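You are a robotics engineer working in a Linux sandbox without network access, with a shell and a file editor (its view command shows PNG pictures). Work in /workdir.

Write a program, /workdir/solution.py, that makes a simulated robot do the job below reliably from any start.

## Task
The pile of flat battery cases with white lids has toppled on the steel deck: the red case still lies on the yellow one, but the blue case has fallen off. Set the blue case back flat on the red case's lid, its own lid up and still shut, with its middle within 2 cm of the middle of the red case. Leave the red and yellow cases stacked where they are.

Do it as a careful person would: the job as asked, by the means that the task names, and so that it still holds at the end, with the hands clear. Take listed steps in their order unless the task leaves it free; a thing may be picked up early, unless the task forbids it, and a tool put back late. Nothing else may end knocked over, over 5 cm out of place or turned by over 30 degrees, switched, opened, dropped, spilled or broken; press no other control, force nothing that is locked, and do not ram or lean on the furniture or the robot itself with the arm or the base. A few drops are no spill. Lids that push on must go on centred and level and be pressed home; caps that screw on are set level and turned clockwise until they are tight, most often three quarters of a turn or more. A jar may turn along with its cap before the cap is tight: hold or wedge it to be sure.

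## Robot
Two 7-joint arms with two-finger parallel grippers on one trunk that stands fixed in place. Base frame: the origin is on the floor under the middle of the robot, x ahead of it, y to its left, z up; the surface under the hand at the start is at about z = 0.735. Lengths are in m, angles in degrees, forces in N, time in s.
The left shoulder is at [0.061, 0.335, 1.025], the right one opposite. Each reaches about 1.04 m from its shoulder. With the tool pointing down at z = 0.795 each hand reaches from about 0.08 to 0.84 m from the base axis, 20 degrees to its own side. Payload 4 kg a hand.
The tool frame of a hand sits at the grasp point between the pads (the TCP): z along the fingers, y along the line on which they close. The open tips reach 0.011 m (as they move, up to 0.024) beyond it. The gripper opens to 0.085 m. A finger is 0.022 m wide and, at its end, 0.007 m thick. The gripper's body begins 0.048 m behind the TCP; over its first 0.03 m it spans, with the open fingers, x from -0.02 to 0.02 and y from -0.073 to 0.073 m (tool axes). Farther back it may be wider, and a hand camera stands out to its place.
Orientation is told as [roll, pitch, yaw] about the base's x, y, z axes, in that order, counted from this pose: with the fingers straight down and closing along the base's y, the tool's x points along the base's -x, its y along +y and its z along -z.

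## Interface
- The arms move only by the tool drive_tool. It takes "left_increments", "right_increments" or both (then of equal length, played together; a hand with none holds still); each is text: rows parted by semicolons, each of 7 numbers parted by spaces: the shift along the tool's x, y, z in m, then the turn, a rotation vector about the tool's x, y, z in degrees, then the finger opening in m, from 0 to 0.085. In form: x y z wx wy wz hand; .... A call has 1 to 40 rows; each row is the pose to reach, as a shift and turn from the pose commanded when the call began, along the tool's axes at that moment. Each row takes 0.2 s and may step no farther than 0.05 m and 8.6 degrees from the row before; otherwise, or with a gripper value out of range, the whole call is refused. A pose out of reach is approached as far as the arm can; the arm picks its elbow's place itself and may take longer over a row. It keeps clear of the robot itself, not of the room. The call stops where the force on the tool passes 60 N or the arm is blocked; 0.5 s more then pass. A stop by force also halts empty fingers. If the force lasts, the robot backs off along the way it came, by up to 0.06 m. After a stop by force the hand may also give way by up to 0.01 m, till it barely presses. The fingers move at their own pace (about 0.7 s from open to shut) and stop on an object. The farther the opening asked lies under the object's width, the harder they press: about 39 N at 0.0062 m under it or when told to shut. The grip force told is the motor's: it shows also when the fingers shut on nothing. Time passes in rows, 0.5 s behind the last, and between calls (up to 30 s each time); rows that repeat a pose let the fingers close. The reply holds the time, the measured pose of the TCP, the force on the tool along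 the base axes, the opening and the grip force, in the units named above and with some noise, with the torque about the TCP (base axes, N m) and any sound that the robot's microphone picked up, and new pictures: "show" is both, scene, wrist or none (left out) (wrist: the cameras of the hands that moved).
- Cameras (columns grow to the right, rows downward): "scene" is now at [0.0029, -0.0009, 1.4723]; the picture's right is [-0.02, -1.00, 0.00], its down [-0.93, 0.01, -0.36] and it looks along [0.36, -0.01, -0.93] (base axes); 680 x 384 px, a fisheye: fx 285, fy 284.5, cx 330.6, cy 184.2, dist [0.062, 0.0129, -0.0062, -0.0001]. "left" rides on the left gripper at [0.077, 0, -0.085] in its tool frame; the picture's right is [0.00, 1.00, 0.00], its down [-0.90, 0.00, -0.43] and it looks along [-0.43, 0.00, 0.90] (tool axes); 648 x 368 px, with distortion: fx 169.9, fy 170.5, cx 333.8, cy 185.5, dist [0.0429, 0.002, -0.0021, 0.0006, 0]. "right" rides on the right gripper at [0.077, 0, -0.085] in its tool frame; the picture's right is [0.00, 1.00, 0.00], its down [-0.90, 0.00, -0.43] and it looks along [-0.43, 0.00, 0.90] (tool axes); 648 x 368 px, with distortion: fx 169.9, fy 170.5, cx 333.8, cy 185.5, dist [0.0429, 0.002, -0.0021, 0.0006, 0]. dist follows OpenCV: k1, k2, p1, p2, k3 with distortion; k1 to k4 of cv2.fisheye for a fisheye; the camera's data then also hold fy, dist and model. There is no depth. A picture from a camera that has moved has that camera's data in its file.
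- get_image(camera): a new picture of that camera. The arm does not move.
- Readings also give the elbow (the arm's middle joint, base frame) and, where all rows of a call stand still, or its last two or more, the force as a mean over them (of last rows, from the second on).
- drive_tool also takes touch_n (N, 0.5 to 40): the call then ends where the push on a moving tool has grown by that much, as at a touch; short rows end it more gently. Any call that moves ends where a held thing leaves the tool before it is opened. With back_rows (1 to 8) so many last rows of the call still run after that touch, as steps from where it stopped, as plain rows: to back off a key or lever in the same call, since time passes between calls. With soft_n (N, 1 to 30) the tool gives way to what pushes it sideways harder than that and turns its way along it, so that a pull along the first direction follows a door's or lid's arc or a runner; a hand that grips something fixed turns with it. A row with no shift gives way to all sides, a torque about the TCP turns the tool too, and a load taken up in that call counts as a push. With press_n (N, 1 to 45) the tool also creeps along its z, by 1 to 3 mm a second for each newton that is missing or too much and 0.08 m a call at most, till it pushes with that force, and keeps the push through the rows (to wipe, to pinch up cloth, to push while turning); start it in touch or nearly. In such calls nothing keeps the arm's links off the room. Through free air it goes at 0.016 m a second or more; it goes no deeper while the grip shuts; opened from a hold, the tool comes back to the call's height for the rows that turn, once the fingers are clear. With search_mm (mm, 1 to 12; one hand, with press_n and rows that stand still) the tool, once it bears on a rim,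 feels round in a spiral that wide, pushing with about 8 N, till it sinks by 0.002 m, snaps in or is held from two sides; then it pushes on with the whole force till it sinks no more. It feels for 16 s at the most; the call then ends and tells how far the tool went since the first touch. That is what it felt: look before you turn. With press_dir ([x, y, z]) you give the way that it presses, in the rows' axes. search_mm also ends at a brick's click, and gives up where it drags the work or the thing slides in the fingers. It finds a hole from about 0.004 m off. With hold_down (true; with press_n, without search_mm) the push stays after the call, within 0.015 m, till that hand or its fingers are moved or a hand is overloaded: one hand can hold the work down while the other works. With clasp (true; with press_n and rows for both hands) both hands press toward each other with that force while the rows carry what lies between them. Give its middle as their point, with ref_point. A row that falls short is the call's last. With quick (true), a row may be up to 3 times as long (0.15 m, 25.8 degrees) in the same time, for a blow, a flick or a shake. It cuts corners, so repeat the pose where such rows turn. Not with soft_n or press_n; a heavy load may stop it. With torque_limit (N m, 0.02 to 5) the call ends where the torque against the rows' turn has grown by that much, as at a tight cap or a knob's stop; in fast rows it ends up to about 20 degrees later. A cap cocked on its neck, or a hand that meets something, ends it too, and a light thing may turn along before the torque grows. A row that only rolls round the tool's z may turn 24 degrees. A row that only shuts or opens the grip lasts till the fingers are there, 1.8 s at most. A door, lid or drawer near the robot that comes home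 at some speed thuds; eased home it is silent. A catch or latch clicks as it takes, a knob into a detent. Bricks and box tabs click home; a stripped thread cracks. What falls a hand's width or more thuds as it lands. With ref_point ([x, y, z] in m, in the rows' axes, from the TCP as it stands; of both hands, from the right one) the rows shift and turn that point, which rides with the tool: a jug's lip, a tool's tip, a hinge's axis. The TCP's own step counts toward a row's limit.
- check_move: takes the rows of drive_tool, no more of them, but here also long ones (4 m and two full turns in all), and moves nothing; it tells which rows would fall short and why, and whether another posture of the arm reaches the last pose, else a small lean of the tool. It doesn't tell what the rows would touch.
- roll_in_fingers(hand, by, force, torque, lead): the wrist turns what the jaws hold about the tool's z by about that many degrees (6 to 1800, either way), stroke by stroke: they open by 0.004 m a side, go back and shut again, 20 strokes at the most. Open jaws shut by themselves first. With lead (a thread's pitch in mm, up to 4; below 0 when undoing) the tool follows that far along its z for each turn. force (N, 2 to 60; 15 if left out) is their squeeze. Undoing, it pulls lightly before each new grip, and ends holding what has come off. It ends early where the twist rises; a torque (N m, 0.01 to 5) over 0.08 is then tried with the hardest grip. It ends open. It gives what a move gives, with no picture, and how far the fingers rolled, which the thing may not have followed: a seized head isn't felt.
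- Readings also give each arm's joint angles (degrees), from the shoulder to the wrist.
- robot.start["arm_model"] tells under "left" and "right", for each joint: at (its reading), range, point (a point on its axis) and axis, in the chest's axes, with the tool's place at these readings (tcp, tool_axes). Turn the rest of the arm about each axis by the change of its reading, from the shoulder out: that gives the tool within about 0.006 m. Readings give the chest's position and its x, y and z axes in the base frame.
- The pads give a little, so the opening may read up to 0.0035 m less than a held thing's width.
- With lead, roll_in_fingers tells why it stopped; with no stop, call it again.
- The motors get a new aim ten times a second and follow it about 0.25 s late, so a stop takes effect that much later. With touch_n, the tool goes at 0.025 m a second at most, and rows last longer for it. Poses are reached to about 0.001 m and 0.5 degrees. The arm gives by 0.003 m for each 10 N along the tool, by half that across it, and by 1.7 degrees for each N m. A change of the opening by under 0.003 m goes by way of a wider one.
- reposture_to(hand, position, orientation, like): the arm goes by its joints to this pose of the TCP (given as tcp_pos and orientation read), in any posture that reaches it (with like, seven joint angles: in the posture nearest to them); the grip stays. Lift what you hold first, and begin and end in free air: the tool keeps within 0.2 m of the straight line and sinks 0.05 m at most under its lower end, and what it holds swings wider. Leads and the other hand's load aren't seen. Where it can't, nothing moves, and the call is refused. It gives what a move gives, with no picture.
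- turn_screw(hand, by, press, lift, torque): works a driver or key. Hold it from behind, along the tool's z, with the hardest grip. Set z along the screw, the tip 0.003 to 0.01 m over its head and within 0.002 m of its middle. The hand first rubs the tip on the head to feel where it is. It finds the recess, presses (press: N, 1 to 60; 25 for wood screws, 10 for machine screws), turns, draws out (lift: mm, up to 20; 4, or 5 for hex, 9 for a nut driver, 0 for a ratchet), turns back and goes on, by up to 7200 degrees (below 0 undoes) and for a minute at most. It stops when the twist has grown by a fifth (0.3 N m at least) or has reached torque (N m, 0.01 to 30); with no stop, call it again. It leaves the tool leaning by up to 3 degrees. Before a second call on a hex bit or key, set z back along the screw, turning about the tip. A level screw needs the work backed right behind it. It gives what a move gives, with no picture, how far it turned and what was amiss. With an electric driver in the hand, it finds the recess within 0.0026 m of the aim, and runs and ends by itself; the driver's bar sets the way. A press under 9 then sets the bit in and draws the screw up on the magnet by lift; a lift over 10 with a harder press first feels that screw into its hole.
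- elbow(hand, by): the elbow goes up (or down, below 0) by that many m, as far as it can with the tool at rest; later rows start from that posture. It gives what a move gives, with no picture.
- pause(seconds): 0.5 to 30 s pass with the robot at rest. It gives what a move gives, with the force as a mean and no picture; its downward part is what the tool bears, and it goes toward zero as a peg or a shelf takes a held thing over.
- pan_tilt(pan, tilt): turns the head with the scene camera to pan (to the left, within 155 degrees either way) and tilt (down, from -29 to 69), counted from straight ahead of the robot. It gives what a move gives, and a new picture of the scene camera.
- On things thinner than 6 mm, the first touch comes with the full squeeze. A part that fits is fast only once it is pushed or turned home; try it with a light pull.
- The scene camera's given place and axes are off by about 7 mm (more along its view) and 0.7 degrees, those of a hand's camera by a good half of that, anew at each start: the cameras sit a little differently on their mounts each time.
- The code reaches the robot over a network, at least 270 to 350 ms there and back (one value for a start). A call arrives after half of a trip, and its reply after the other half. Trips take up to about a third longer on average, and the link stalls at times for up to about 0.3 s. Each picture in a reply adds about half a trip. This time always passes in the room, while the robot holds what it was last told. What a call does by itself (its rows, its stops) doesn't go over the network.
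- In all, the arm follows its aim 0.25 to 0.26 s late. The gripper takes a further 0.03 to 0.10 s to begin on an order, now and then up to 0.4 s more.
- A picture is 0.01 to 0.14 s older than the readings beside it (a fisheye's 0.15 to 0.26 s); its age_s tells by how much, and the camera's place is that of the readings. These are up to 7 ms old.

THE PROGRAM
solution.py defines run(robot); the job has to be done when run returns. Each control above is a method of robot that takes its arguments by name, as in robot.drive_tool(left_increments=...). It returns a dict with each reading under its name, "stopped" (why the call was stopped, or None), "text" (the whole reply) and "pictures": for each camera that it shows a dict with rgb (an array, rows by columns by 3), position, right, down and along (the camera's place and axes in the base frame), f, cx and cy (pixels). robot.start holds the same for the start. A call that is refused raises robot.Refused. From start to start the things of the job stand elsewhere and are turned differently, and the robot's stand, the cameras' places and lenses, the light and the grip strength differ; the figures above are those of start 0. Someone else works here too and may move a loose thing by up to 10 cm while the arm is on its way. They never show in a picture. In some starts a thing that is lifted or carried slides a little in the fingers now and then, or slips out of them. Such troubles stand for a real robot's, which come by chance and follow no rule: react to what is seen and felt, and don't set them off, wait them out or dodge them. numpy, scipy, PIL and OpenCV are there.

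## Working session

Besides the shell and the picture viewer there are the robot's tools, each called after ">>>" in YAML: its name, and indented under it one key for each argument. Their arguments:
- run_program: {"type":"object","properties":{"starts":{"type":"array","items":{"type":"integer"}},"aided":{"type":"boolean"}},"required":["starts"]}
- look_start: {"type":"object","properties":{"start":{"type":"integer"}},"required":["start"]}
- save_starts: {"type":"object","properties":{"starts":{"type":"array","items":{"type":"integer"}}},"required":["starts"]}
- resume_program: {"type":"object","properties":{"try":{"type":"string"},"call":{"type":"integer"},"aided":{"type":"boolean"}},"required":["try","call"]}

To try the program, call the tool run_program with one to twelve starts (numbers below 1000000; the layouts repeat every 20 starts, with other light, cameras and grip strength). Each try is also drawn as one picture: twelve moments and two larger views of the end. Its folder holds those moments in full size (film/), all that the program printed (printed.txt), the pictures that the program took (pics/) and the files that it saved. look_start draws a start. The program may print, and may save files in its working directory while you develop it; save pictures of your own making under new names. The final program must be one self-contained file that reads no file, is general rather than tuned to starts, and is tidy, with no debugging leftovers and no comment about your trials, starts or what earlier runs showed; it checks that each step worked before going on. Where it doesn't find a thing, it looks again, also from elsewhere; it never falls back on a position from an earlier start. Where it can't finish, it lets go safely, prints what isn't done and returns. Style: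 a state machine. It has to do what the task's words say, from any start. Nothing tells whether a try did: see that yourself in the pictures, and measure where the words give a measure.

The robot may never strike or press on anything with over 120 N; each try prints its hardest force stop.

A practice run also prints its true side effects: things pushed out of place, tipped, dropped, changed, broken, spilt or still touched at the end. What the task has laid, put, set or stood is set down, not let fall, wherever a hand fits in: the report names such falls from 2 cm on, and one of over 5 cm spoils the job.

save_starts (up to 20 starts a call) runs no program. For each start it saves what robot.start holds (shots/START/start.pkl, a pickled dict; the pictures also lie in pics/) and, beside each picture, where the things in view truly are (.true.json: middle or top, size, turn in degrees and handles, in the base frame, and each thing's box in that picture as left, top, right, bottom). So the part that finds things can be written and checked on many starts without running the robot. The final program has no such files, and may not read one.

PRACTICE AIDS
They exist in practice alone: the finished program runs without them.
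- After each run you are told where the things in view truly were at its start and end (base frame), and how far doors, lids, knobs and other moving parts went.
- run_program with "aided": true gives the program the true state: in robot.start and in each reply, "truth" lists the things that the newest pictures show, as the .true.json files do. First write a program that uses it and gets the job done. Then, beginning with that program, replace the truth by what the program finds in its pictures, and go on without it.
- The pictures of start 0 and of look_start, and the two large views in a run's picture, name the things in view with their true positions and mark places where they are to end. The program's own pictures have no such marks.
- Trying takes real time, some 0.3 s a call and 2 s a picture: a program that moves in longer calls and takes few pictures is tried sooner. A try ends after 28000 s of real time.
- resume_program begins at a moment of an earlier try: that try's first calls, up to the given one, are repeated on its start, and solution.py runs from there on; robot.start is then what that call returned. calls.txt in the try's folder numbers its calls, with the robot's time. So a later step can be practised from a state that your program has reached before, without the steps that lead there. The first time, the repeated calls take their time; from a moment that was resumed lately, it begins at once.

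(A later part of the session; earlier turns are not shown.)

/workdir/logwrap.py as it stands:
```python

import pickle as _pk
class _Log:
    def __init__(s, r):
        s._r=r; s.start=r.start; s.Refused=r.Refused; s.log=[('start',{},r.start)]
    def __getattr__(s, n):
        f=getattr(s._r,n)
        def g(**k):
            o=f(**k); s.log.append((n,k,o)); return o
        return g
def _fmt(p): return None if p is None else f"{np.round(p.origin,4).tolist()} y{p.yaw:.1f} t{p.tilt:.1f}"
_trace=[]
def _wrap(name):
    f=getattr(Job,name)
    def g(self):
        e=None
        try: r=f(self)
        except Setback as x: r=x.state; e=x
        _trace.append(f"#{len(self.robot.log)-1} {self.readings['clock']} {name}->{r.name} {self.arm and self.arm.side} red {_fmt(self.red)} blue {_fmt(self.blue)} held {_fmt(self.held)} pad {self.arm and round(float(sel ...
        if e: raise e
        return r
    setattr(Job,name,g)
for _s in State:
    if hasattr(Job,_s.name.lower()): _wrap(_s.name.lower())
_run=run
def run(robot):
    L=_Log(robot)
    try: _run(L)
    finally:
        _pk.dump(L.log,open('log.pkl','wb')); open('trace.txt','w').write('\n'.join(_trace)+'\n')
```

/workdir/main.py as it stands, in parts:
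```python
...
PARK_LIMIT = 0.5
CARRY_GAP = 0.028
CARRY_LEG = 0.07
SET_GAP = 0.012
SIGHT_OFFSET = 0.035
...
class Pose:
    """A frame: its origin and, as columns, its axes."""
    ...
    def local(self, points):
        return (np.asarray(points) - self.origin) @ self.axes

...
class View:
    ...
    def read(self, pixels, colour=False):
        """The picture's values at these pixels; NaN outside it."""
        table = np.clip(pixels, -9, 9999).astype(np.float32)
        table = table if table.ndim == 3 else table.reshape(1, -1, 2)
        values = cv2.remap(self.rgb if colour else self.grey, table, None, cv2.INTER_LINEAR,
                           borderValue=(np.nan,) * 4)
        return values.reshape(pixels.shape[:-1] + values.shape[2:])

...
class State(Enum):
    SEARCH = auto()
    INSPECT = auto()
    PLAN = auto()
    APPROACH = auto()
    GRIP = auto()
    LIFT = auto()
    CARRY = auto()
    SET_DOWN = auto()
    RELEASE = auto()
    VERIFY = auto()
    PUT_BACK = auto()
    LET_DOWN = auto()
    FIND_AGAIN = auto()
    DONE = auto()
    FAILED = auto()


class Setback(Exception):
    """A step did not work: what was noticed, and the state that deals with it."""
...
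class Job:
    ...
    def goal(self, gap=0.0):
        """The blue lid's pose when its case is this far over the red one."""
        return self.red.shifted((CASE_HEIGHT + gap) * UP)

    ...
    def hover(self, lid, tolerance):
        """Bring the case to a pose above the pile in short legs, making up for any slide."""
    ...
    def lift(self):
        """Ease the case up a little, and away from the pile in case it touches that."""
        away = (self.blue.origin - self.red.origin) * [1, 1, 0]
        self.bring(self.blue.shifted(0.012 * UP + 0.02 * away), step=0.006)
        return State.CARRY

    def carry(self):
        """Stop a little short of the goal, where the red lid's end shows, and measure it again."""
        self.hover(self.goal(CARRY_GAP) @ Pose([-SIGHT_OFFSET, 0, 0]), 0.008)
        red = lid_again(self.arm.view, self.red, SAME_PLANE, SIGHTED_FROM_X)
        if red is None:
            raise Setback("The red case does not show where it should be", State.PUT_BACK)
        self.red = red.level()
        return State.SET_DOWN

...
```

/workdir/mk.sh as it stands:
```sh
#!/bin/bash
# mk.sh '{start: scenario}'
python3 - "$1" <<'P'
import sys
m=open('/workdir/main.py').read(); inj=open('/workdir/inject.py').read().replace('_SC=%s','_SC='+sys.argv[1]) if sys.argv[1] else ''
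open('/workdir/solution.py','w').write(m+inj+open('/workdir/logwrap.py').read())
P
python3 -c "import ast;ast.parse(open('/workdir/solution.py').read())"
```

View /workdir/runs/010_start18/film.png

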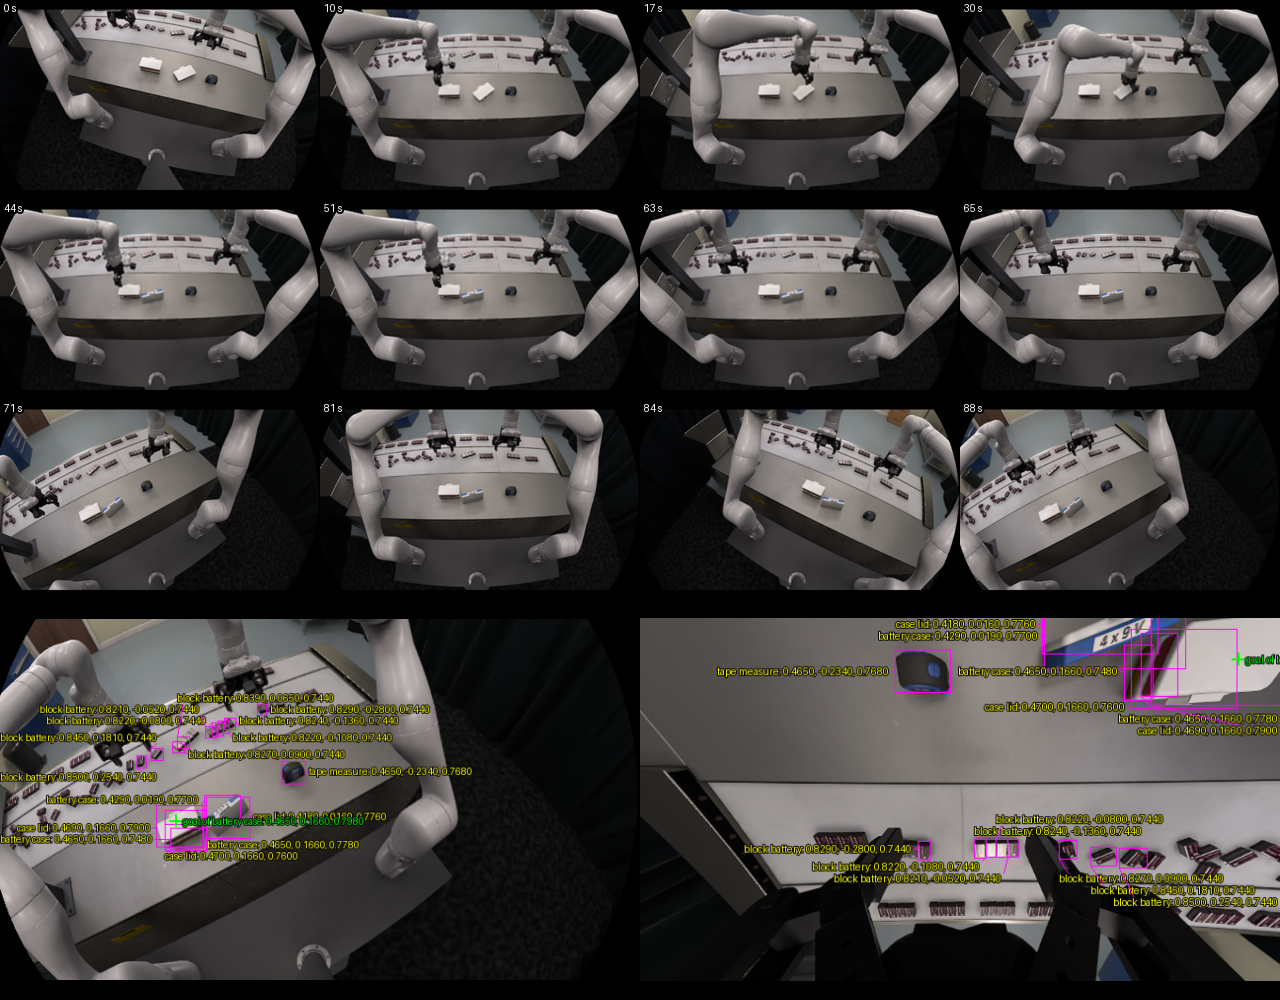

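View /workdir/runs/010_start1/film.png

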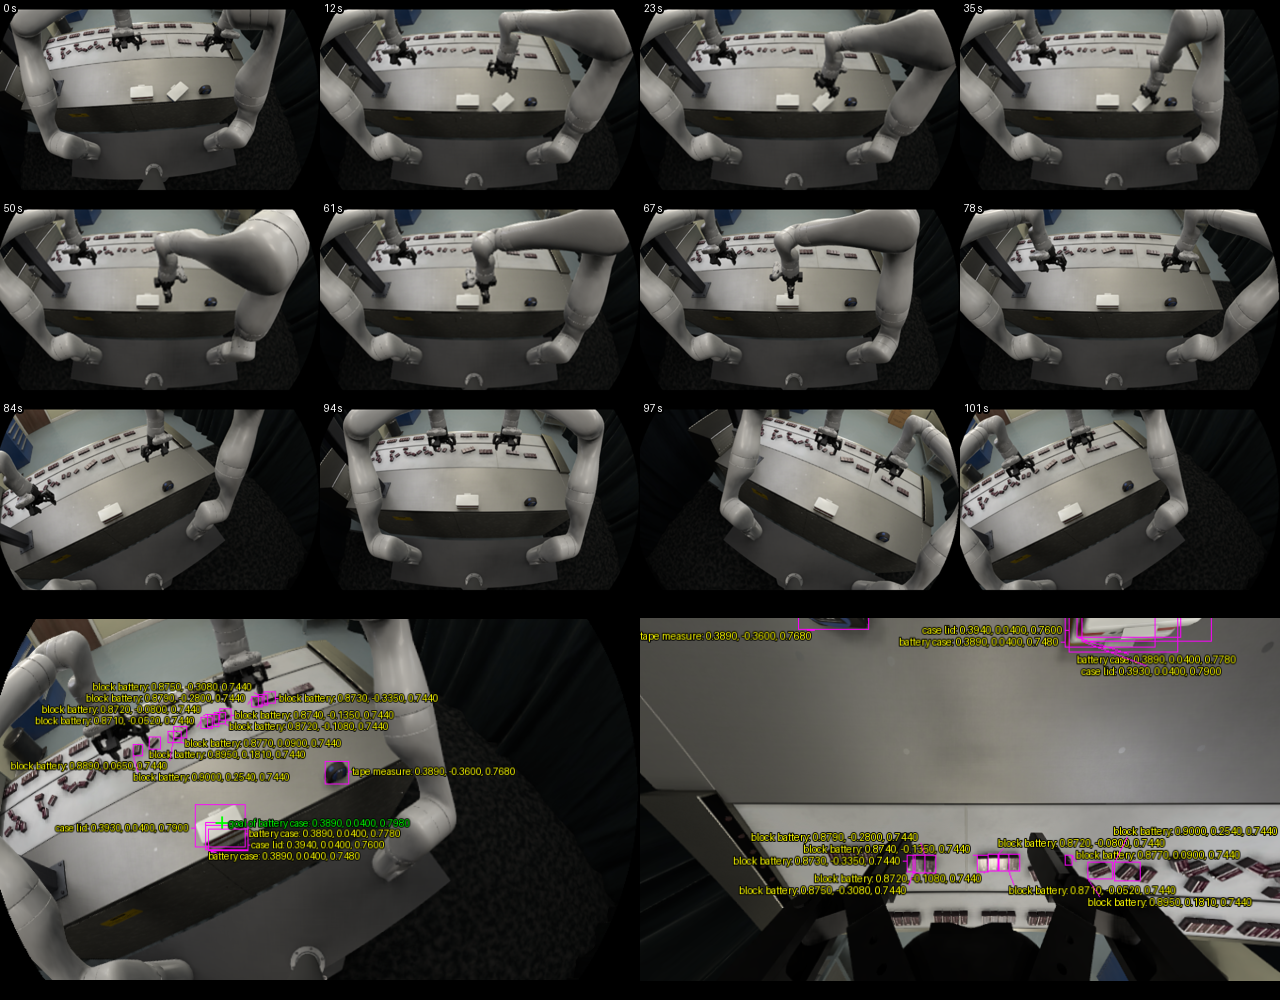

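```bash
cd /workdir && for r in 010_start18 010_start1; do cat runs/$r/printed.txt; cat runs/$r/trace.txt; done; cat shots/18/*true.json 2>/dev/null | head -60; ls shots shots/18
```

```text
injected ('drop', 0.095) 0.0645
The fingers are empty (opening 0.065 m); next: FIND_AGAIN
The blue case is not to be seen; next: FAILED
Not done: the blue case is not confirmed to lie flat and centred on the red one.
#2 6.3 search->INSPECT left red None blue None held None pad 0.97 stop=None
#3 10.1 inspect->INSPECT left red [0.4631, 0.1633, 0.7954] y89.8 t0.0 blue None held None pad 0.97 stop=None
#4 14.6 inspect->PLAN left red [0.4631, 0.1633, 0.7954] y89.8 t0.0 blue [0.4698, -0.0577, 0.7657] y129.8 t0.0 held None pad 0.97 stop=None
#5 14.6 plan->APPROACH left red [0.4631, 0.1633, 0.7954] y-90.2 t0.0 blue [0.4698, -0.0577, 0.7657] y-50.2 t0.0 held None pad 0.97 stop=None
#8 22.7 approach->GRIP left red [0.4631, 0.1633, 0.7954] y-90.2 t0.0 blue [0.4692, -0.0571, 0.7643] y-50.1 t0.0 held None pad 0.97 stop=None
#10 27.3 grip->LIFT left red [0.4631, 0.1633, 0.7954] y-90.2 t0.0 blue [0.4682, -0.0573, 0.7637] y-50.8 t0.4 held [-0.0365, 0.0023, -0.0079] y0.6 t0.5 pad 0.97 stop=None
#11 29.4 lift->CARRY left red [0.4631, 0.1633, 0.7954] y-90.2 t0.0 blue [0.4688, -0.0628, 0.775] y-50.7 t0.6 held [-0.0365, 0.0019, -0.0079] y0.5 t0.6 pad 0.97 stop=None
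#14 37.5 carry->FIND_AGAIN left red [0.4631, 0.1633, 0.7954] y-90.2 t0.0 blue [0.4623, 0.0682, 0.8536] y-73.2 t0.5 held [-0.0364, 0.0018, -0.008] y0.3 t0.9 pad 0.97 stop=None
#15 39.4 find_again->INSPECT left red [0.4631, 0.1633, 0.7954] y-90.2 t0.0 blue None held None pad 0.97 stop=None
#17 43.4 inspect->INSPECT left red [0.4623, 0.1635, 0.7948] y89.8 t0.0 blue None held None pad 0.97 stop=None
#18 47.3 inspect->INSPECT left red [0.4623, 0.1635, 0.7948] y89.8 t0.0 blue None held None pad 0.97 stop=None
#19 51.1 inspect->SEARCH left red [0.4625, 0.1634, 0.795] y89.8 t0.0 blue None held None pad 0.97 stop=None
#20 54.1 search->SEARCH left red [0.4625, 0.1634, 0.795] y89.8 t0.0 blue None held None pad 0.97 stop=None
#21 59.0 search->SEARCH left red [0.4625, 0.1634, 0.795] y89.8 t0.0 blue None held None pad 0.97 stop=None
#22 62.2 search->SEARCH left red [0.4625, 0.1634, 0.795] y89.8 t0.0 blue None held None pad 0.97 stop=None
#23 64.9 search->SEARCH left red [0.4625, 0.1634, 0.795] y89.8 t0.0 blue None held None pad 0.97 stop=None
#24 67.8 search->SEARCH left red [0.4625, 0.1634, 0.795] y89.8 t0.0 blue None held None pad 0.97 stop=None
#25 71.1 search->SEARCH left red [0.4625, 0.1634, 0.795] y89.8 t0.0 blue None held None pad 0.97 stop=None
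#26 74.7 search->SEARCH left red [0.4625, 0.1634, 0.795] y89.8 t0.0 blue None held None pad 0.97 stop=None
#27 78.3 search->SEARCH left red [0.4625, 0.1634, 0.795] y89.8 t0.0 blue None held None pad 0.97 stop=None
#28 81.3 search->SEARCH left red [0.4625, 0.1634, 0.795] y89.8 t0.0 blue None held None pad 0.97 stop=None
#29 84.3 search->SEARCH left red [0.4625, 0.1634, 0.795] y89.8 t0.0 blue None held None pad 0.97 stop=None
#30 87.5 search->SEARCH left red [0.4625, 0.1634, 0.795] y89.8 t0.0 blue None held None pad 0.97 stop=None
#30 87.5 search->FAILED left red [0.4625, 0.1634, 0.795] y89.8 t0.0 blue None held None pad 0.97 stop=None
injected ('drop', 0.06, (-0.03, 0, 0)) 0.0643
The fingers are empty (opening 0.064 m); next: FIND_AGAIN
The blue case is not to be seen; next: FAILED
Not done: the blue case is not confirmed to lie flat and centred on the red one.
#2 6.5 search->INSPECT right red None blue None held None pad 0.97 stop=None
#4 16.1 inspect->INSPECT right red [0.3885, 0.0421, 0.7967] y89.9 t0.0 blue None held None pad 0.97 stop=None
#5 23.1 inspect->PLAN right red [0.3885, 0.0421, 0.7967] y89.9 t0.0 blue [0.3963, -0.1796, 0.7667] y130.0 t0.0 held None pad 0.97 stop=None
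#6 23.1 plan->APPROACH right red [0.3885, 0.0421, 0.7967] y-90.1 t0.0 blue [0.3963, -0.1796, 0.7667] y-50.0 t0.0 held None pad 0.97 stop=None
#8 29.6 approach->GRIP right red [0.3885, 0.0421, 0.7967] y-90.1 t0.0 blue [0.3963, -0.1811, 0.7658] y-50.1 t0.0 held None pad 0.97 stop=None
#10 35.0 grip->LIFT right red [0.3885, 0.0421, 0.7967] y-90.1 t0.0 blue [0.3964, -0.1801, 0.7649] y-49.4 t0.3 held [-0.0366, -0.0002, -0.0091] y-0.6 t0.3 pad 0.97 stop=None
#11 37.2 lift->CARRY right red [0.3885, 0.0421, 0.7967] y-90.1 t0.0 blue [0.3972, -0.1848, 0.777] y-49.4 t0.3 held [-0.0366, -0.0001, -0.0091] y-0.6 t0.3 pad 0.97 stop=None
#14 45.9 carry->FIND_AGAIN right red [0.3885, 0.0421, 0.7967] y-90.1 t0.0 blue [0.36, -0.0182, 0.8558] y-79.2 t0.2 held [-0.037, -0.0, -0.009] y-0.6 t0.3 pad 0.97 stop=None
#15 47.7 find_again->INSPECT right red [0.3885, 0.0421, 0.7967] y-90.1 t0.0 blue None held None pad 0.97 stop=None
#18 56.8 inspect->INSPECT right red [0.3878, 0.0419, 0.7962] y90.0 t0.0 blue None held None pad 0.97 stop=None
#19 60.3 inspect->INSPECT right red [0.3878, 0.0419, 0.7962] y90.0 t0.0 blue None held None pad 0.97 stop=None
#20 63.8 inspect->SEARCH right red [0.388, 0.042, 0.7959] y90.0 t0.0 blue None held None pad 0.97 stop=None
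#21 66.8 search->SEARCH right red [0.388, 0.042, 0.7959] y90.0 t0.0 blue None held None pad 0.97 stop=None
#22 69.9 search->SEARCH right red [0.388, 0.042, 0.7959] y90.0 t0.0 blue None held None pad 0.97 stop=None
#23 74.9 search->SEARCH right red [0.388, 0.042, 0.7959] y90.0 t0.0 blue None held None pad 0.97 stop=None
#24 77.5 search->SEARCH right red [0.388, 0.042, 0.7959] y90.0 t0.0 blue None held None pad 0.97 stop=None
#25 80.6 search->SEARCH right red [0.388, 0.042, 0.7959] y90.0 t0.0 blue None held None pad 0.97 stop=None
#26 83.9 search->SEARCH right red [0.388, 0.042, 0.7959] y90.0 t0.0 blue None held None pad 0.97 stop=None
#27 87.6 search->SEARCH right red [0.388, 0.042, 0.7959] y90.0 t0.0 blue None held None pad 0.97 stop=None
#28 91.1 search->SEARCH right red [0.388, 0.042, 0.7959] y90.0 t0.0 blue None held None pad 0.97 stop=None
#29 94.2 search->SEARCH right red [0.388, 0.042, 0.7959] y90.0 t0.0 blue None held None pad 0.97 stop=None
#30 97.3 search->SEARCH right red [0.388, 0.042, 0.7959] y90.0 t0.0 blue None held None pad 0.97 stop=None
#31 100.7 search->SEARCH right red [0.388, 0.042, 0.7959] y90.0 t0.0 blue None held None pad 0.97 stop=None
#31 100.7 search->FAILED right red [0.388, 0.042, 0.7959] y90.0 t0.0 blue None held None pad 0.97 stop=None
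shots:
0
1
10
11
12
13
14
15
16
17
18
19
2
3
4
5
6
7
8
9

shots/18:
pics
start.pkl
```

```bash
cd /workdir && cp main.py dev/main_v010.py && python3 - <<'P'
s=open('main.py').read()
s=s.replace('''    LIFT = auto()
    CARRY = auto()''','''    LIFT = auto()
    LINE_UP = auto()
    CARRY = auto()''')
s=s.replace('''step=0.006)
        return State.CARRY

''','''step=0.006)
        return State.LINE_UP

    def line_up(self):
        """Turn the case square to the pile and onto its long axis before passing over it."""
        along = np.clip(self.red.local(self.blue.origin)[0], -ENTRY_OFFSET, ENTRY_OFFSET)
        if not self.hover(self.goal(CARRY_GAP) @ Pose([along, 0, 0]), 0.008):
            raise Setback("The case cannot be lined up with the pile", State.LET_DOWN)
        return State.CARRY

''')
s=s.replace('''CARRY_GAP = 0.028
CARRY_LEG = 0.07
''','''CARRY_GAP = 0.022
CARRY_LEG = 0.07
ENTRY_OFFSET = 0.145
''')
open('main.py','w').write(s)
P
grep -n "def hover" -A 12 main.py; ./mk.sh "{18:('drop',0.095),1:('drop',0.07),4:('drop',0.08),6:('drop',0.11),9:('drop',0.125),15:('drop',0.088),2:('drop',0.074),7:('drop',0.102)}"
```

```text
770:    def hover(self, lid, tolerance):
771-        """Bring the case to a pose above the pile in short legs, making up for any slide."""
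772-        for _ in range(12):
773-            if self.blue.distance(lid) < tolerance and self.blue.tilt < 4:
774-                return True
775-            lack = lowest_point(lid) - lowest_point(self.blue)
776-            leg = path_between(self.blue, lid, CARRY_LEG, 90)[0]
777-            self.bring(self.blue.shifted(lack * UP) if lack > 0.01 else leg, step=0.025)
778-        return False
779-
780-    def lift(self):
781-        """Ease the case up a little, and away from the pile in case it touches that."""
782-        away = (self.blue.origin - self.red.origin) * [1, 1, 0]
```

>>> run_program:
  starts: [18,1,4,6,9,15,2,7]

```text
start 18: the program ran to its end; ended at 95 s after 40 calls; force stops 0; side effects: none; picture: runs/011_start18/film.png
truly, at the start (base frame, m): battery case middle [0.47, -0.054, 0.748], turned 130.0 degrees; battery case middle [0.465, 0.166, 0.778], turned 90.0 degrees; case lid middle [0.474, -0.051, 0.76], turned 130.0 degrees; tape measure middle [0.465, -0.234, 0.768], turned 90.0 degrees; case lid middle [0.47, 0.166, 0.79], turned 90.0 degrees; case lid middle [0.47, 0.166, 0.76], turned 90.0 degrees; battery case middle [0.465, 0.166, 0.748], turned 90.0 degrees; block battery middle [0.822, -0.108, 0.744], turned 93.0 degrees; block battery middle [0.822, -0.08, 0.744], turned 93.0 degrees; block battery middle [0.824, -0.136, 0.744], turned 94.0 degrees; block battery middle [0.821, -0.052, 0.744], turned 93.0 degrees; block battery middle [0.815, 0.367, 0.744], turned 125.0 degrees; block battery middle [0.829, -0.28, 0.744], turned 84.0 degrees; block battery middle [0.832, 0.407, 0.744], turned 40.0 degrees; block battery middle [0.849, 0.038, 0.744], turned 113.0 degrees; block battery middle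 [0.825, -0.308, 0.744], turned 84.0 degrees
truly, at the end (base frame, m): battery case middle [0.466, 0.168, 0.808], turned 90.0 degrees; battery case middle [0.465, 0.166, 0.778], turned 90.0 degrees; case lid middle [0.471, 0.168, 0.82], turned 90.0 degrees; case lid middle [0.47, 0.166, 0.79], turned 90.0 degrees; case lid middle [0.47, 0.166, 0.76], turned 90.0 degrees; battery case middle [0.465, 0.166, 0.748], turned 90.0 degrees; tape measure middle [0.465, -0.234, 0.768], turned 90.0 degrees; block battery middle [0.797, -0.433, 0.744], turned 90.0 degrees; block battery middle [0.798, -0.461, 0.744], turned 90.0 degrees; block battery middle [0.827, 0.09, 0.744], turned 114.0 degrees; block battery middle [0.82, -0.364, 0.744], turned 84.0 degrees; block battery middle [0.798, -0.489, 0.744], turned 90.0 degrees; block battery middle [0.823, -0.336, 0.744], turned 85.0 degrees; block battery middle [0.839, 0.065, 0.744], turned 115.0 degrees; block battery middle [0.797, -0.517, 0.744], turned 90.0 degrees; block battery middle [0.825, -0.308, 0.744], turned 84.0 degrees
injected ('drop', 0.095) 0.0644
The fingers are empty (opening 0.064 m); next: FIND_AGAIN
Done: the blue case lies shut on the red one, 3 mm off its middle.

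start 1: the program ran to its end; ended at 103 s after 32 calls; force stops 0; side effects: case tipped; case was dropped, not set down; case doesn't lie flat; picture: runs/011_start1/film.png
truly, at the start (base frame, m): battery case middle [0.394, -0.18, 0.748], turned 130.0 degrees; battery case middle [0.389, 0.04, 0.778], turned 90.0 degrees; case lid middle [0.394, 0.04, 0.79], turned 90.0 degrees; tape measure middle [0.389, -0.36, 0.768], turned 90.0 degrees; case lid middle [0.394, 0.04, 0.76], turned 90.0 degrees; battery case middle [0.389, 0.04, 0.748], turned 90.0 degrees; case lid middle [0.398, -0.177, 0.76], turned 130.0 degrees; block battery middle [0.877, 0.09, 0.744], turned 114.0 degrees; block battery middle [0.889, 0.065, 0.744], turned 115.0 degrees; block battery middle [0.871, -0.052, 0.744], turned 93.0 degrees; block battery middle [0.899, 0.039, 0.744], turned 113.0 degrees; block battery middle [0.895, 0.181, 0.744], turned 35.0 degrees
truly, at the end (base frame, m): battery case middle [0.433, -0.076, 0.77], turned 64.0 degrees; battery case middle [0.388, 0.041, 0.778], turned 89.0 degrees; case lid middle [0.444, -0.082, 0.771], turned 64.0 degrees; case lid middle [0.393, 0.041, 0.79], turned 89.0 degrees; case lid middle [0.394, 0.04, 0.76], turned 90.0 degrees; battery case middle [0.389, 0.04, 0.748], turned 90.0 degrees; tape measure middle [0.389, -0.36, 0.768], turned 90.0 degrees; block battery middle [0.874, -0.135, 0.744], turned 94.0 degrees; block battery middle [0.872, -0.108, 0.744], turned 93.0 degrees; block battery middle [0.872, -0.08, 0.744], turned 93.0 degrees; block battery middle [0.877, 0.09, 0.744], turned 114.0 degrees; block battery middle [0.895, 0.181, 0.744], turned 35.0 degrees; block battery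 middle [0.871, -0.052, 0.744], turned 93.0 degrees; block battery middle [0.879, -0.28, 0.744], turned 84.0 degrees; block battery middle [0.889, 0.065, 0.744], turned 115.0 degrees; block battery middle [0.875, -0.308, 0.744], turned 84.0 degrees
truly, parts that move: camera light switch turns from -25 (shut) to 25 (open) degrees: 25 at the start, 25 to 25 on the way, 25 at the end
injected ('drop', 0.07) 0.0643
The fingers are empty (opening 0.064 m); next: FIND_AGAIN
The blue case is not to be seen; next: FAILED
Not done: the blue case is not confirmed to lie flat and centred on the red one.

start 4: the program ran to its end; ended at 117 s after 42 calls; force stops 0; side effects: none; picture: runs/011_start4/film.png
truly, at the start (base frame, m): battery case middle [0.47, -0.229, 0.748], turned 130.0 degrees; battery case middle [0.465, -0.009, 0.778], turned 90.0 degrees; tape measure middle [0.465, -0.409, 0.768], turned 90.0 degrees; case lid middle [0.47, -0.009, 0.79], turned 90.0 degrees; case lid middle [0.474, -0.226, 0.76], turned 130.0 degrees; block battery middle [0.797, -0.383, 0.744], turned 90.0 degrees; block battery middle [0.798, -0.411, 0.744], turned 90.0 degrees; block battery middle [0.798, -0.439, 0.744], turned 90.0 degrees; block battery middle [0.797, -0.467, 0.744], turned 90.0 degrees; case lid middle [0.47, -0.009, 0.76], turned 90.0 degrees; block battery middle [0.82, -0.313, 0.744], turned 84.0 degrees; battery case middle [0.465, -0.009, 0.748], turned 90.0 degrees; block battery middle [0.823, -0.286, 0.744], turned 85.0 degrees; block battery middle [0.825, -0.258, 0.744], turned 84.0 degrees; block battery middle [0.829, -0.23, 0.744], turned 84.0 degrees; block battery middle [0.824, -0.085, 0.744], turned 94.0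 degrees
truly, at the end (base frame, m): battery case middle [0.466, -0.006, 0.808], turned -91.0 degrees; battery case middle [0.465, -0.008, 0.778], turned 90.0 degrees; case lid middle [0.461, -0.006, 0.82], turned -91.0 degrees; case lid middle [0.47, -0.008, 0.79], turned 90.0 degrees; case lid middle [0.47, -0.009, 0.76], turned 90.0 degrees; battery case middle [0.465, -0.009, 0.748], turned 90.0 degrees; block battery middle [0.821, -0.002, 0.744], turned 93.0 degrees; block battery middle [0.827, 0.14, 0.744], turned 114.0 degrees; block battery middle [0.822, -0.03, 0.744], turned 93.0 degrees; block battery middle [0.839, 0.115, 0.744], turned 115.0 degrees; block battery middle [0.822, -0.058, 0.744], turned 93.0 degrees; block battery middle [0.849, 0.089, 0.744], turned 113.0 degrees; block battery middle [0.824, -0.085, 0.744], turned 94.0 degrees; block battery middle [0.862, 0.064, 0.744], turned 114.0 degrees; block battery middle [0.845, 0.231, 0.744], turned 35.0 degrees
injected ('drop', 0.08) 0.0645
The fingers are empty (opening 0.065 m); next: FIND_AGAIN
Done: the blue case lies shut on the red one, 1 mm off its middle.

start 6: the program ran to its end; ended at 330 s after 132 calls; force stops 0; side effects: none; picture: runs/011_start6/film.png
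truly, at the start (base frame, m): battery case middle [0.47, -0.102, 0.748], turned 130.0 degrees; battery case middle [0.465, 0.118, 0.778], turned 90.0 degrees; case lid middle [0.47, 0.118, 0.79], turned 90.0 degrees; case lid middle [0.47, 0.118, 0.76], turned 90.0 degrees; tape measure middle [0.465, -0.282, 0.768], turned 90.0 degrees; battery case middle [0.465, 0.118, 0.748], turned 90.0 degrees; case lid middle [0.474, -0.099, 0.76], turned 130.0 degrees; block battery middle [0.827, 0.09, 0.744], turned 114.0 degrees; block battery middle [0.845, 0.181, 0.744], turned 35.0 degrees; block battery middle [0.85, 0.254, 0.744], turned 72.0 degrees; block battery middle [0.839, 0.065, 0.744], turned 115.0 degrees
truly, at the end (base frame, m): battery case middle [0.471, 0.127, 0.808], turned -89.0 degrees; battery case middle [0.469, 0.128, 0.778], turned 91.0 degrees; case lid middle [0.466, 0.127, 0.82], turned -89.0 degrees; case lid middle [0.474, 0.128, 0.79], turned 90.0 degrees; case lid middle [0.471, 0.12, 0.76], turned 90.0 degrees; battery case middle [0.466, 0.12, 0.748], turned 90.0 degrees; camera light switch middle [0.376, 0.716, 1.02], turned to 25.0 degrees (shut -25.0, open 25.0); block battery middle [0.815, 0.367, 0.744], turned 125.0 degrees; block battery middle [0.845, 0.181, 0.744], turned 35.0 degrees; block battery middle [0.827, 0.09, 0.744], turned 114.0 degrees; block battery middle [0.85, 0.254, 0.744], turned 72.0 degrees; block battery middle [0.815, 0.529, 0.744], turned 152.0 degrees; block battery middle [0.832, 0.407, 0.744], turned 40.0 degrees; block battery middle [0.858, 0.304, 0.744], turned 80.0 degrees; block battery middle [0.839, 0.065, 0.744], turned 115.0 degrees; block battery middle [0.84, 0.481, 0.744], turned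 55.0 degrees
truly, parts that move: camera light switch turns from -25 (shut) to 25 (open) degrees: 25 at the start, 25 to 25 on the way, 25 at the end
injected ('drop', 0.11) 0.0728
The case does not sit as it should in the fingers; next: LET_DOWN
The case cannot be brought level over the red one; next: PUT_BACK
The fingers met something on the way down; next: FIND_AGAIN
The fingers met something on the way down; next: FIND_AGAIN
The fingers met something on the way down; next: FIND_AGAIN
The fingers met something on the way down; next: FIND_AGAIN
The fingers met something on the way down; next: FIND_AGAIN
Done: the blue case lies shut on the red one, 3 mm off its middle.

start 9: the program ran to its end; ended at 143 s after 52 calls; force stops 0; side effects: none; picture: runs/011_start9/film.png
truly, at the start (base frame, m): battery case middle [0.349, -0.13, 0.748], turned 130.0 degrees; battery case middle [0.344, 0.09, 0.778], turned 90.0 degrees; case lid middle [0.349, 0.09, 0.79], turned 90.0 degrees; case lid middle [0.349, 0.09, 0.76], turned 90.0 degrees; battery case middle [0.344, 0.09, 0.748], turned 90.0 degrees; tape measure middle [0.344, -0.31, 0.768], turned 90.0 degrees; case lid middle [0.353, -0.127, 0.76], turned 130.0 degrees; block battery middle [0.827, 0.14, 0.744], turned 114.0 degrees; block battery middle [0.839, 0.115, 0.744], turned 115.0 degrees; block battery middle [0.845, 0.231, 0.744], turned 35.0 degrees; block battery middle [0.849, 0.089, 0.744], turned 113.0 degrees; block battery middle [0.821, -0.002, 0.744], turned 93.0 degrees; block battery middle [0.862, 0.064, 0.744], turned 114.0 degrees; block battery middle [0.822, -0.03, 0.744], turned 93.0 degrees; block battery middle [0.85, 0.304, 0.744], turned 72.0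 degrees; block battery middle [0.822, -0.058, 0.744], turned 93.0 degrees
truly, at the end (base frame, m): battery case middle [0.345, 0.094, 0.808], turned 91.0 degrees; battery case middle [0.344, 0.092, 0.778], turned 91.0 degrees; case lid middle [0.35, 0.094, 0.82], turned 91.0 degrees; case lid middle [0.349, 0.092, 0.79], turned 91.0 degrees; case lid middle [0.349, 0.09, 0.76], turned 90.0 degrees; battery case middle [0.344, 0.09, 0.748], turned 90.0 degrees; tape measure middle [0.344, -0.31, 0.768], turned 90.0 degrees; camera light switch middle [0.376, 0.766, 1.02], turned to 25.0 degrees (shut -25.0, open 25.0); block battery middle [0.815, 0.417, 0.744], turned 125.0 degrees; block battery middle [0.832, 0.457, 0.744], turned 40.0 degrees; block battery middle [0.815, 0.579, 0.744], turned 152.0 degrees; block battery middle [0.84, 0.531, 0.744], turned 55.0 degrees; block battery middle [0.858, 0.354, 0.744], turned 80.0 degrees; block battery middle [0.85, 0.304, 0.744], turned 72.0 degrees
truly, parts that move: camera light switch turns from -25 (shut) to 25 (open) degrees: 25 at the start, 25 to 25 on the way, 25 at the end
injected ('drop', 0.125) 0.0644
The fingers are empty (opening 0.064 m); next: FIND_AGAIN
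The blue case does not show where it should be; next: FIND_AGAIN
The blue case does not show where it should be; next: FIND_AGAIN
Done: the blue case lies shut on the red one, 2 mm off its middle.

start 15: the program ran to its end; ended at 101 s after 40 calls; force stops 0; side effects: none; picture: runs/011_start15/film.png
truly, at the start (base frame, m): battery case middle [0.342, -0.13, 0.748], turned 130.0 degrees; battery case middle [0.337, 0.09, 0.778], turned 90.0 degrees; case lid middle [0.342, 0.09, 0.79], turned 90.0 degrees; case lid middle [0.342, 0.09, 0.76], turned 90.0 degrees; battery case middle [0.337, 0.09, 0.748], turned 90.0 degrees; tape measure middle [0.337, -0.31, 0.768], turned 90.0 degrees; case lid middle [0.346, -0.127, 0.76], turned 130.0 degrees; block battery middle [0.797, -0.383, 0.744], turned 90.0 degrees; block battery middle [0.798, -0.411, 0.744], turned 90.0 degrees; block battery middle [0.82, -0.313, 0.744], turned 84.0 degrees; block battery middle [0.823, -0.286, 0.744], turned 85.0 degrees; block battery middle [0.827, 0.14, 0.744], turned 114.0 degrees; block battery middle [0.798, -0.439, 0.744], turned 90.0 degrees; block battery middle [0.825, -0.258, 0.744], turned 84.0 degrees; block battery middle [0.829, -0.23, 0.744], turned 84.0 degrees; block battery middle [0.797, -0.467, 0.744], turned 90.0 degrees
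truly, at the end (base frame, m): battery case middle [0.336, 0.092, 0.808], turned 91.0 degrees; battery case middle [0.336, 0.091, 0.778], turned 90.0 degrees; case lid middle [0.341, 0.092, 0.82], turned 91.0 degrees; case lid middle [0.341, 0.091, 0.79], turned 90.0 degrees; case lid middle [0.341, 0.09, 0.76], turned 90.0 degrees; battery case middle [0.337, 0.09, 0.748], turned 90.0 degrees; tape measure middle [0.337, -0.31, 0.768], turned 90.0 degrees; camera light switch middle [0.376, 0.766, 1.02], turned to 25.0 degrees (shut -25.0, open 25.0); block battery middle [0.815, 0.417, 0.744], turned 125.0 degrees; block battery middle [0.832, 0.457, 0.744], turned 40.0 degrees; block battery middle [0.815, 0.579, 0.744], turned 152.0 degrees; block battery middle [0.84, 0.531, 0.744], turned 55.0 degrees; block battery middle [0.858, 0.354, 0.744], turned 80.0 degrees; block battery middle [0.85, 0.304, 0.744], turned 72.0 degrees
truly, parts that move: camera light switch turns from -25 (shut) to 25 (open) degrees: 25 at the start, 25 to 25 on the way, 25 at the end
injected ('drop', 0.088) 0.0643
The fingers are empty (opening 0.064 m); next: FIND_AGAIN
Done: the blue case lies shut on the red one, 1 mm off its middle.

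start 2: the program ran to its end; ended at 94 s after 37 calls; force stops 0; side effects: none; picture: runs/011_start2/film.png
truly, at the start (base frame, m): battery case middle [0.47, -0.165, 0.748], turned 130.0 degrees; battery case middle [0.465, 0.055, 0.778], turned 90.0 degrees; tape measure middle [0.465, -0.345, 0.768], turned 90.0 degrees; case lid middle [0.47, 0.055, 0.79], turned 90.0 degrees; case lid middle [0.47, 0.055, 0.76], turned 90.0 degrees; case lid middle [0.474, -0.162, 0.76], turned 130.0 degrees; battery case middle [0.465, 0.055, 0.748], turned 90.0 degrees; block battery middle [0.797, -0.383, 0.744], turned 90.0 degrees; block battery middle [0.82, -0.314, 0.744], turned 84.0 degrees; block battery middle [0.823, -0.286, 0.744], turned 85.0 degrees; block battery middle [0.798, -0.411, 0.744], turned 90.0 degrees; block battery middle [0.825, -0.258, 0.744], turned 84.0 degrees; block battery middle [0.829, -0.23, 0.744], turned 84.0 degrees; block battery middle [0.798, -0.439, 0.744], turned 90.0 degrees; block battery middle [0.797, -0.467, 0.744], turned 90.0 degrees; block battery middle [0.827, 0.14, 0.744], turned 114.0 degrees
truly, at the end (base frame, m): battery case middle [0.464, 0.058, 0.808], turned 90.0 degrees; battery case middle [0.465, 0.055, 0.778], turned 91.0 degrees; case lid middle [0.468, 0.058, 0.82], turned 90.0 degrees; case lid middle [0.469, 0.055, 0.79], turned 91.0 degrees; case lid middle [0.47, 0.055, 0.76], turned 90.0 degrees; battery case middle [0.465, 0.055, 0.748], turned 90.0 degrees; block battery middle [0.827, 0.14, 0.744], turned 114.0 degrees; block battery middle [0.815, 0.417, 0.744], turned 125.0 degrees; camera light switch middle [0.376, 0.766, 1.02], turned to 25.0 degrees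 (shut -25.0, open 25.0); block battery middle [0.839, 0.115, 0.744], turned 115.0 degrees; block battery middle [0.821, -0.002, 0.744], turned 93.0 degrees; block battery middle [0.832, 0.457, 0.744], turned 40.0 degrees; block battery middle [0.849, 0.088, 0.744], turned 113.0 degrees; block battery middle [0.845, 0.231, 0.744], turned 35.0 degrees; block battery middle [0.822, -0.03, 0.744], turned 93.0 degrees; block battery middle [0.85, 0.304, 0.744], turned 72.0 degrees
truly, parts that move: camera light switch turns from -25 (shut) to 25 (open) degrees: 25 at the start, 25 to 25 on the way, 25 at the end
injected ('drop', 0.074) 0.0644
The fingers are empty (opening 0.064 m); next: FIND_AGAIN
Done: the blue case lies shut on the red one, 2 mm off its middle.

start 7: the program ran to its end; ended at 109 s after 40 calls; force stops 0; side effects: none; picture: runs/011_start7/film.png
truly, at the start (base frame, m): battery case middle [0.556, -0.13, 0.748], turned 130.0 degrees; battery case middle [0.551, 0.09, 0.778], turned 90.0 degrees; case lid middle [0.556, 0.09, 0.79], turned 90.0 degrees; case lid middle [0.556, 0.09, 0.76], turned 90.0 degrees; battery case middle [0.551, 0.09, 0.748], turned 90.0 degrees; tape measure middle [0.551, -0.31, 0.768], turned 90.0 degrees; case lid middle [0.56, -0.127, 0.76], turned 130.0 degrees; block battery middle [0.827, 0.14, 0.744], turned 114.0 degrees; block battery middle [0.839, 0.115, 0.744], turned 115.0 degrees; block battery middle [0.849, 0.089, 0.744], turned 113.0 degrees; block battery middle [0.845, 0.231, 0.744], turned 35.0 degrees; block battery middle [0.821, -0.002, 0.744], turned 93.0 degrees; block battery middle [0.822, -0.03, 0.744], turned 93.0 degrees; block battery middle [0.862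, 0.064, 0.744], turned 114.0 degrees; block battery middle [0.85, 0.304, 0.744], turned 72.0 degrees; block battery middle [0.822, -0.058, 0.744], turned 93.0 degrees
truly, at the end (base frame, m): battery case middle [0.552, 0.091, 0.808], turned 90.0 degrees; battery case middle [0.55, 0.091, 0.778], turned 90.0 degrees; case lid middle [0.557, 0.091, 0.82], turned 90.0 degrees; case lid middle [0.555, 0.091, 0.79], turned 90.0 degrees; case lid middle [0.556, 0.09, 0.76], turned 90.0 degrees; battery case middle [0.551, 0.09, 0.748], turned 90.0 degrees; block battery middle [0.821, -0.002, 0.744], turned 93.0 degrees; block battery middle [0.822, -0.03, 0.744], turned 93.0 degrees; block battery middle [0.822, -0.058, 0.744], turned 93.0 degrees; block battery middle [0.824, -0.085, 0.744], turned 94.0 degrees; tape measure middle [0.551, -0.31, 0.768], turned 90.0 degrees; block battery middle [0.827, 0.14, 0.744], turned 114.0 degrees; block battery middle [0.839, 0.115, 0.744], turned 115.0 degrees; block battery middle [0.849, 0.089, 0.744], turned 113.0 degrees; block battery middle [0.862, 0.064, 0.744], turned 114.0 degrees; camera light switch middle [0.376, 0.766, 1.02], turned to 25.0 degrees (shut -25.0, open 25.0)
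truly, parts that move: camera light switch turns from -25 (shut) to 25 (open) degrees: 25 at the start, 25 to 25 on the way, 25 at the end
injected ('drop', 0.102) 0.0647
The fingers are empty (opening 0.065 m); next: FIND_AGAIN
Done: the blue case lies shut on the red one, 2 mm off its middle.
```

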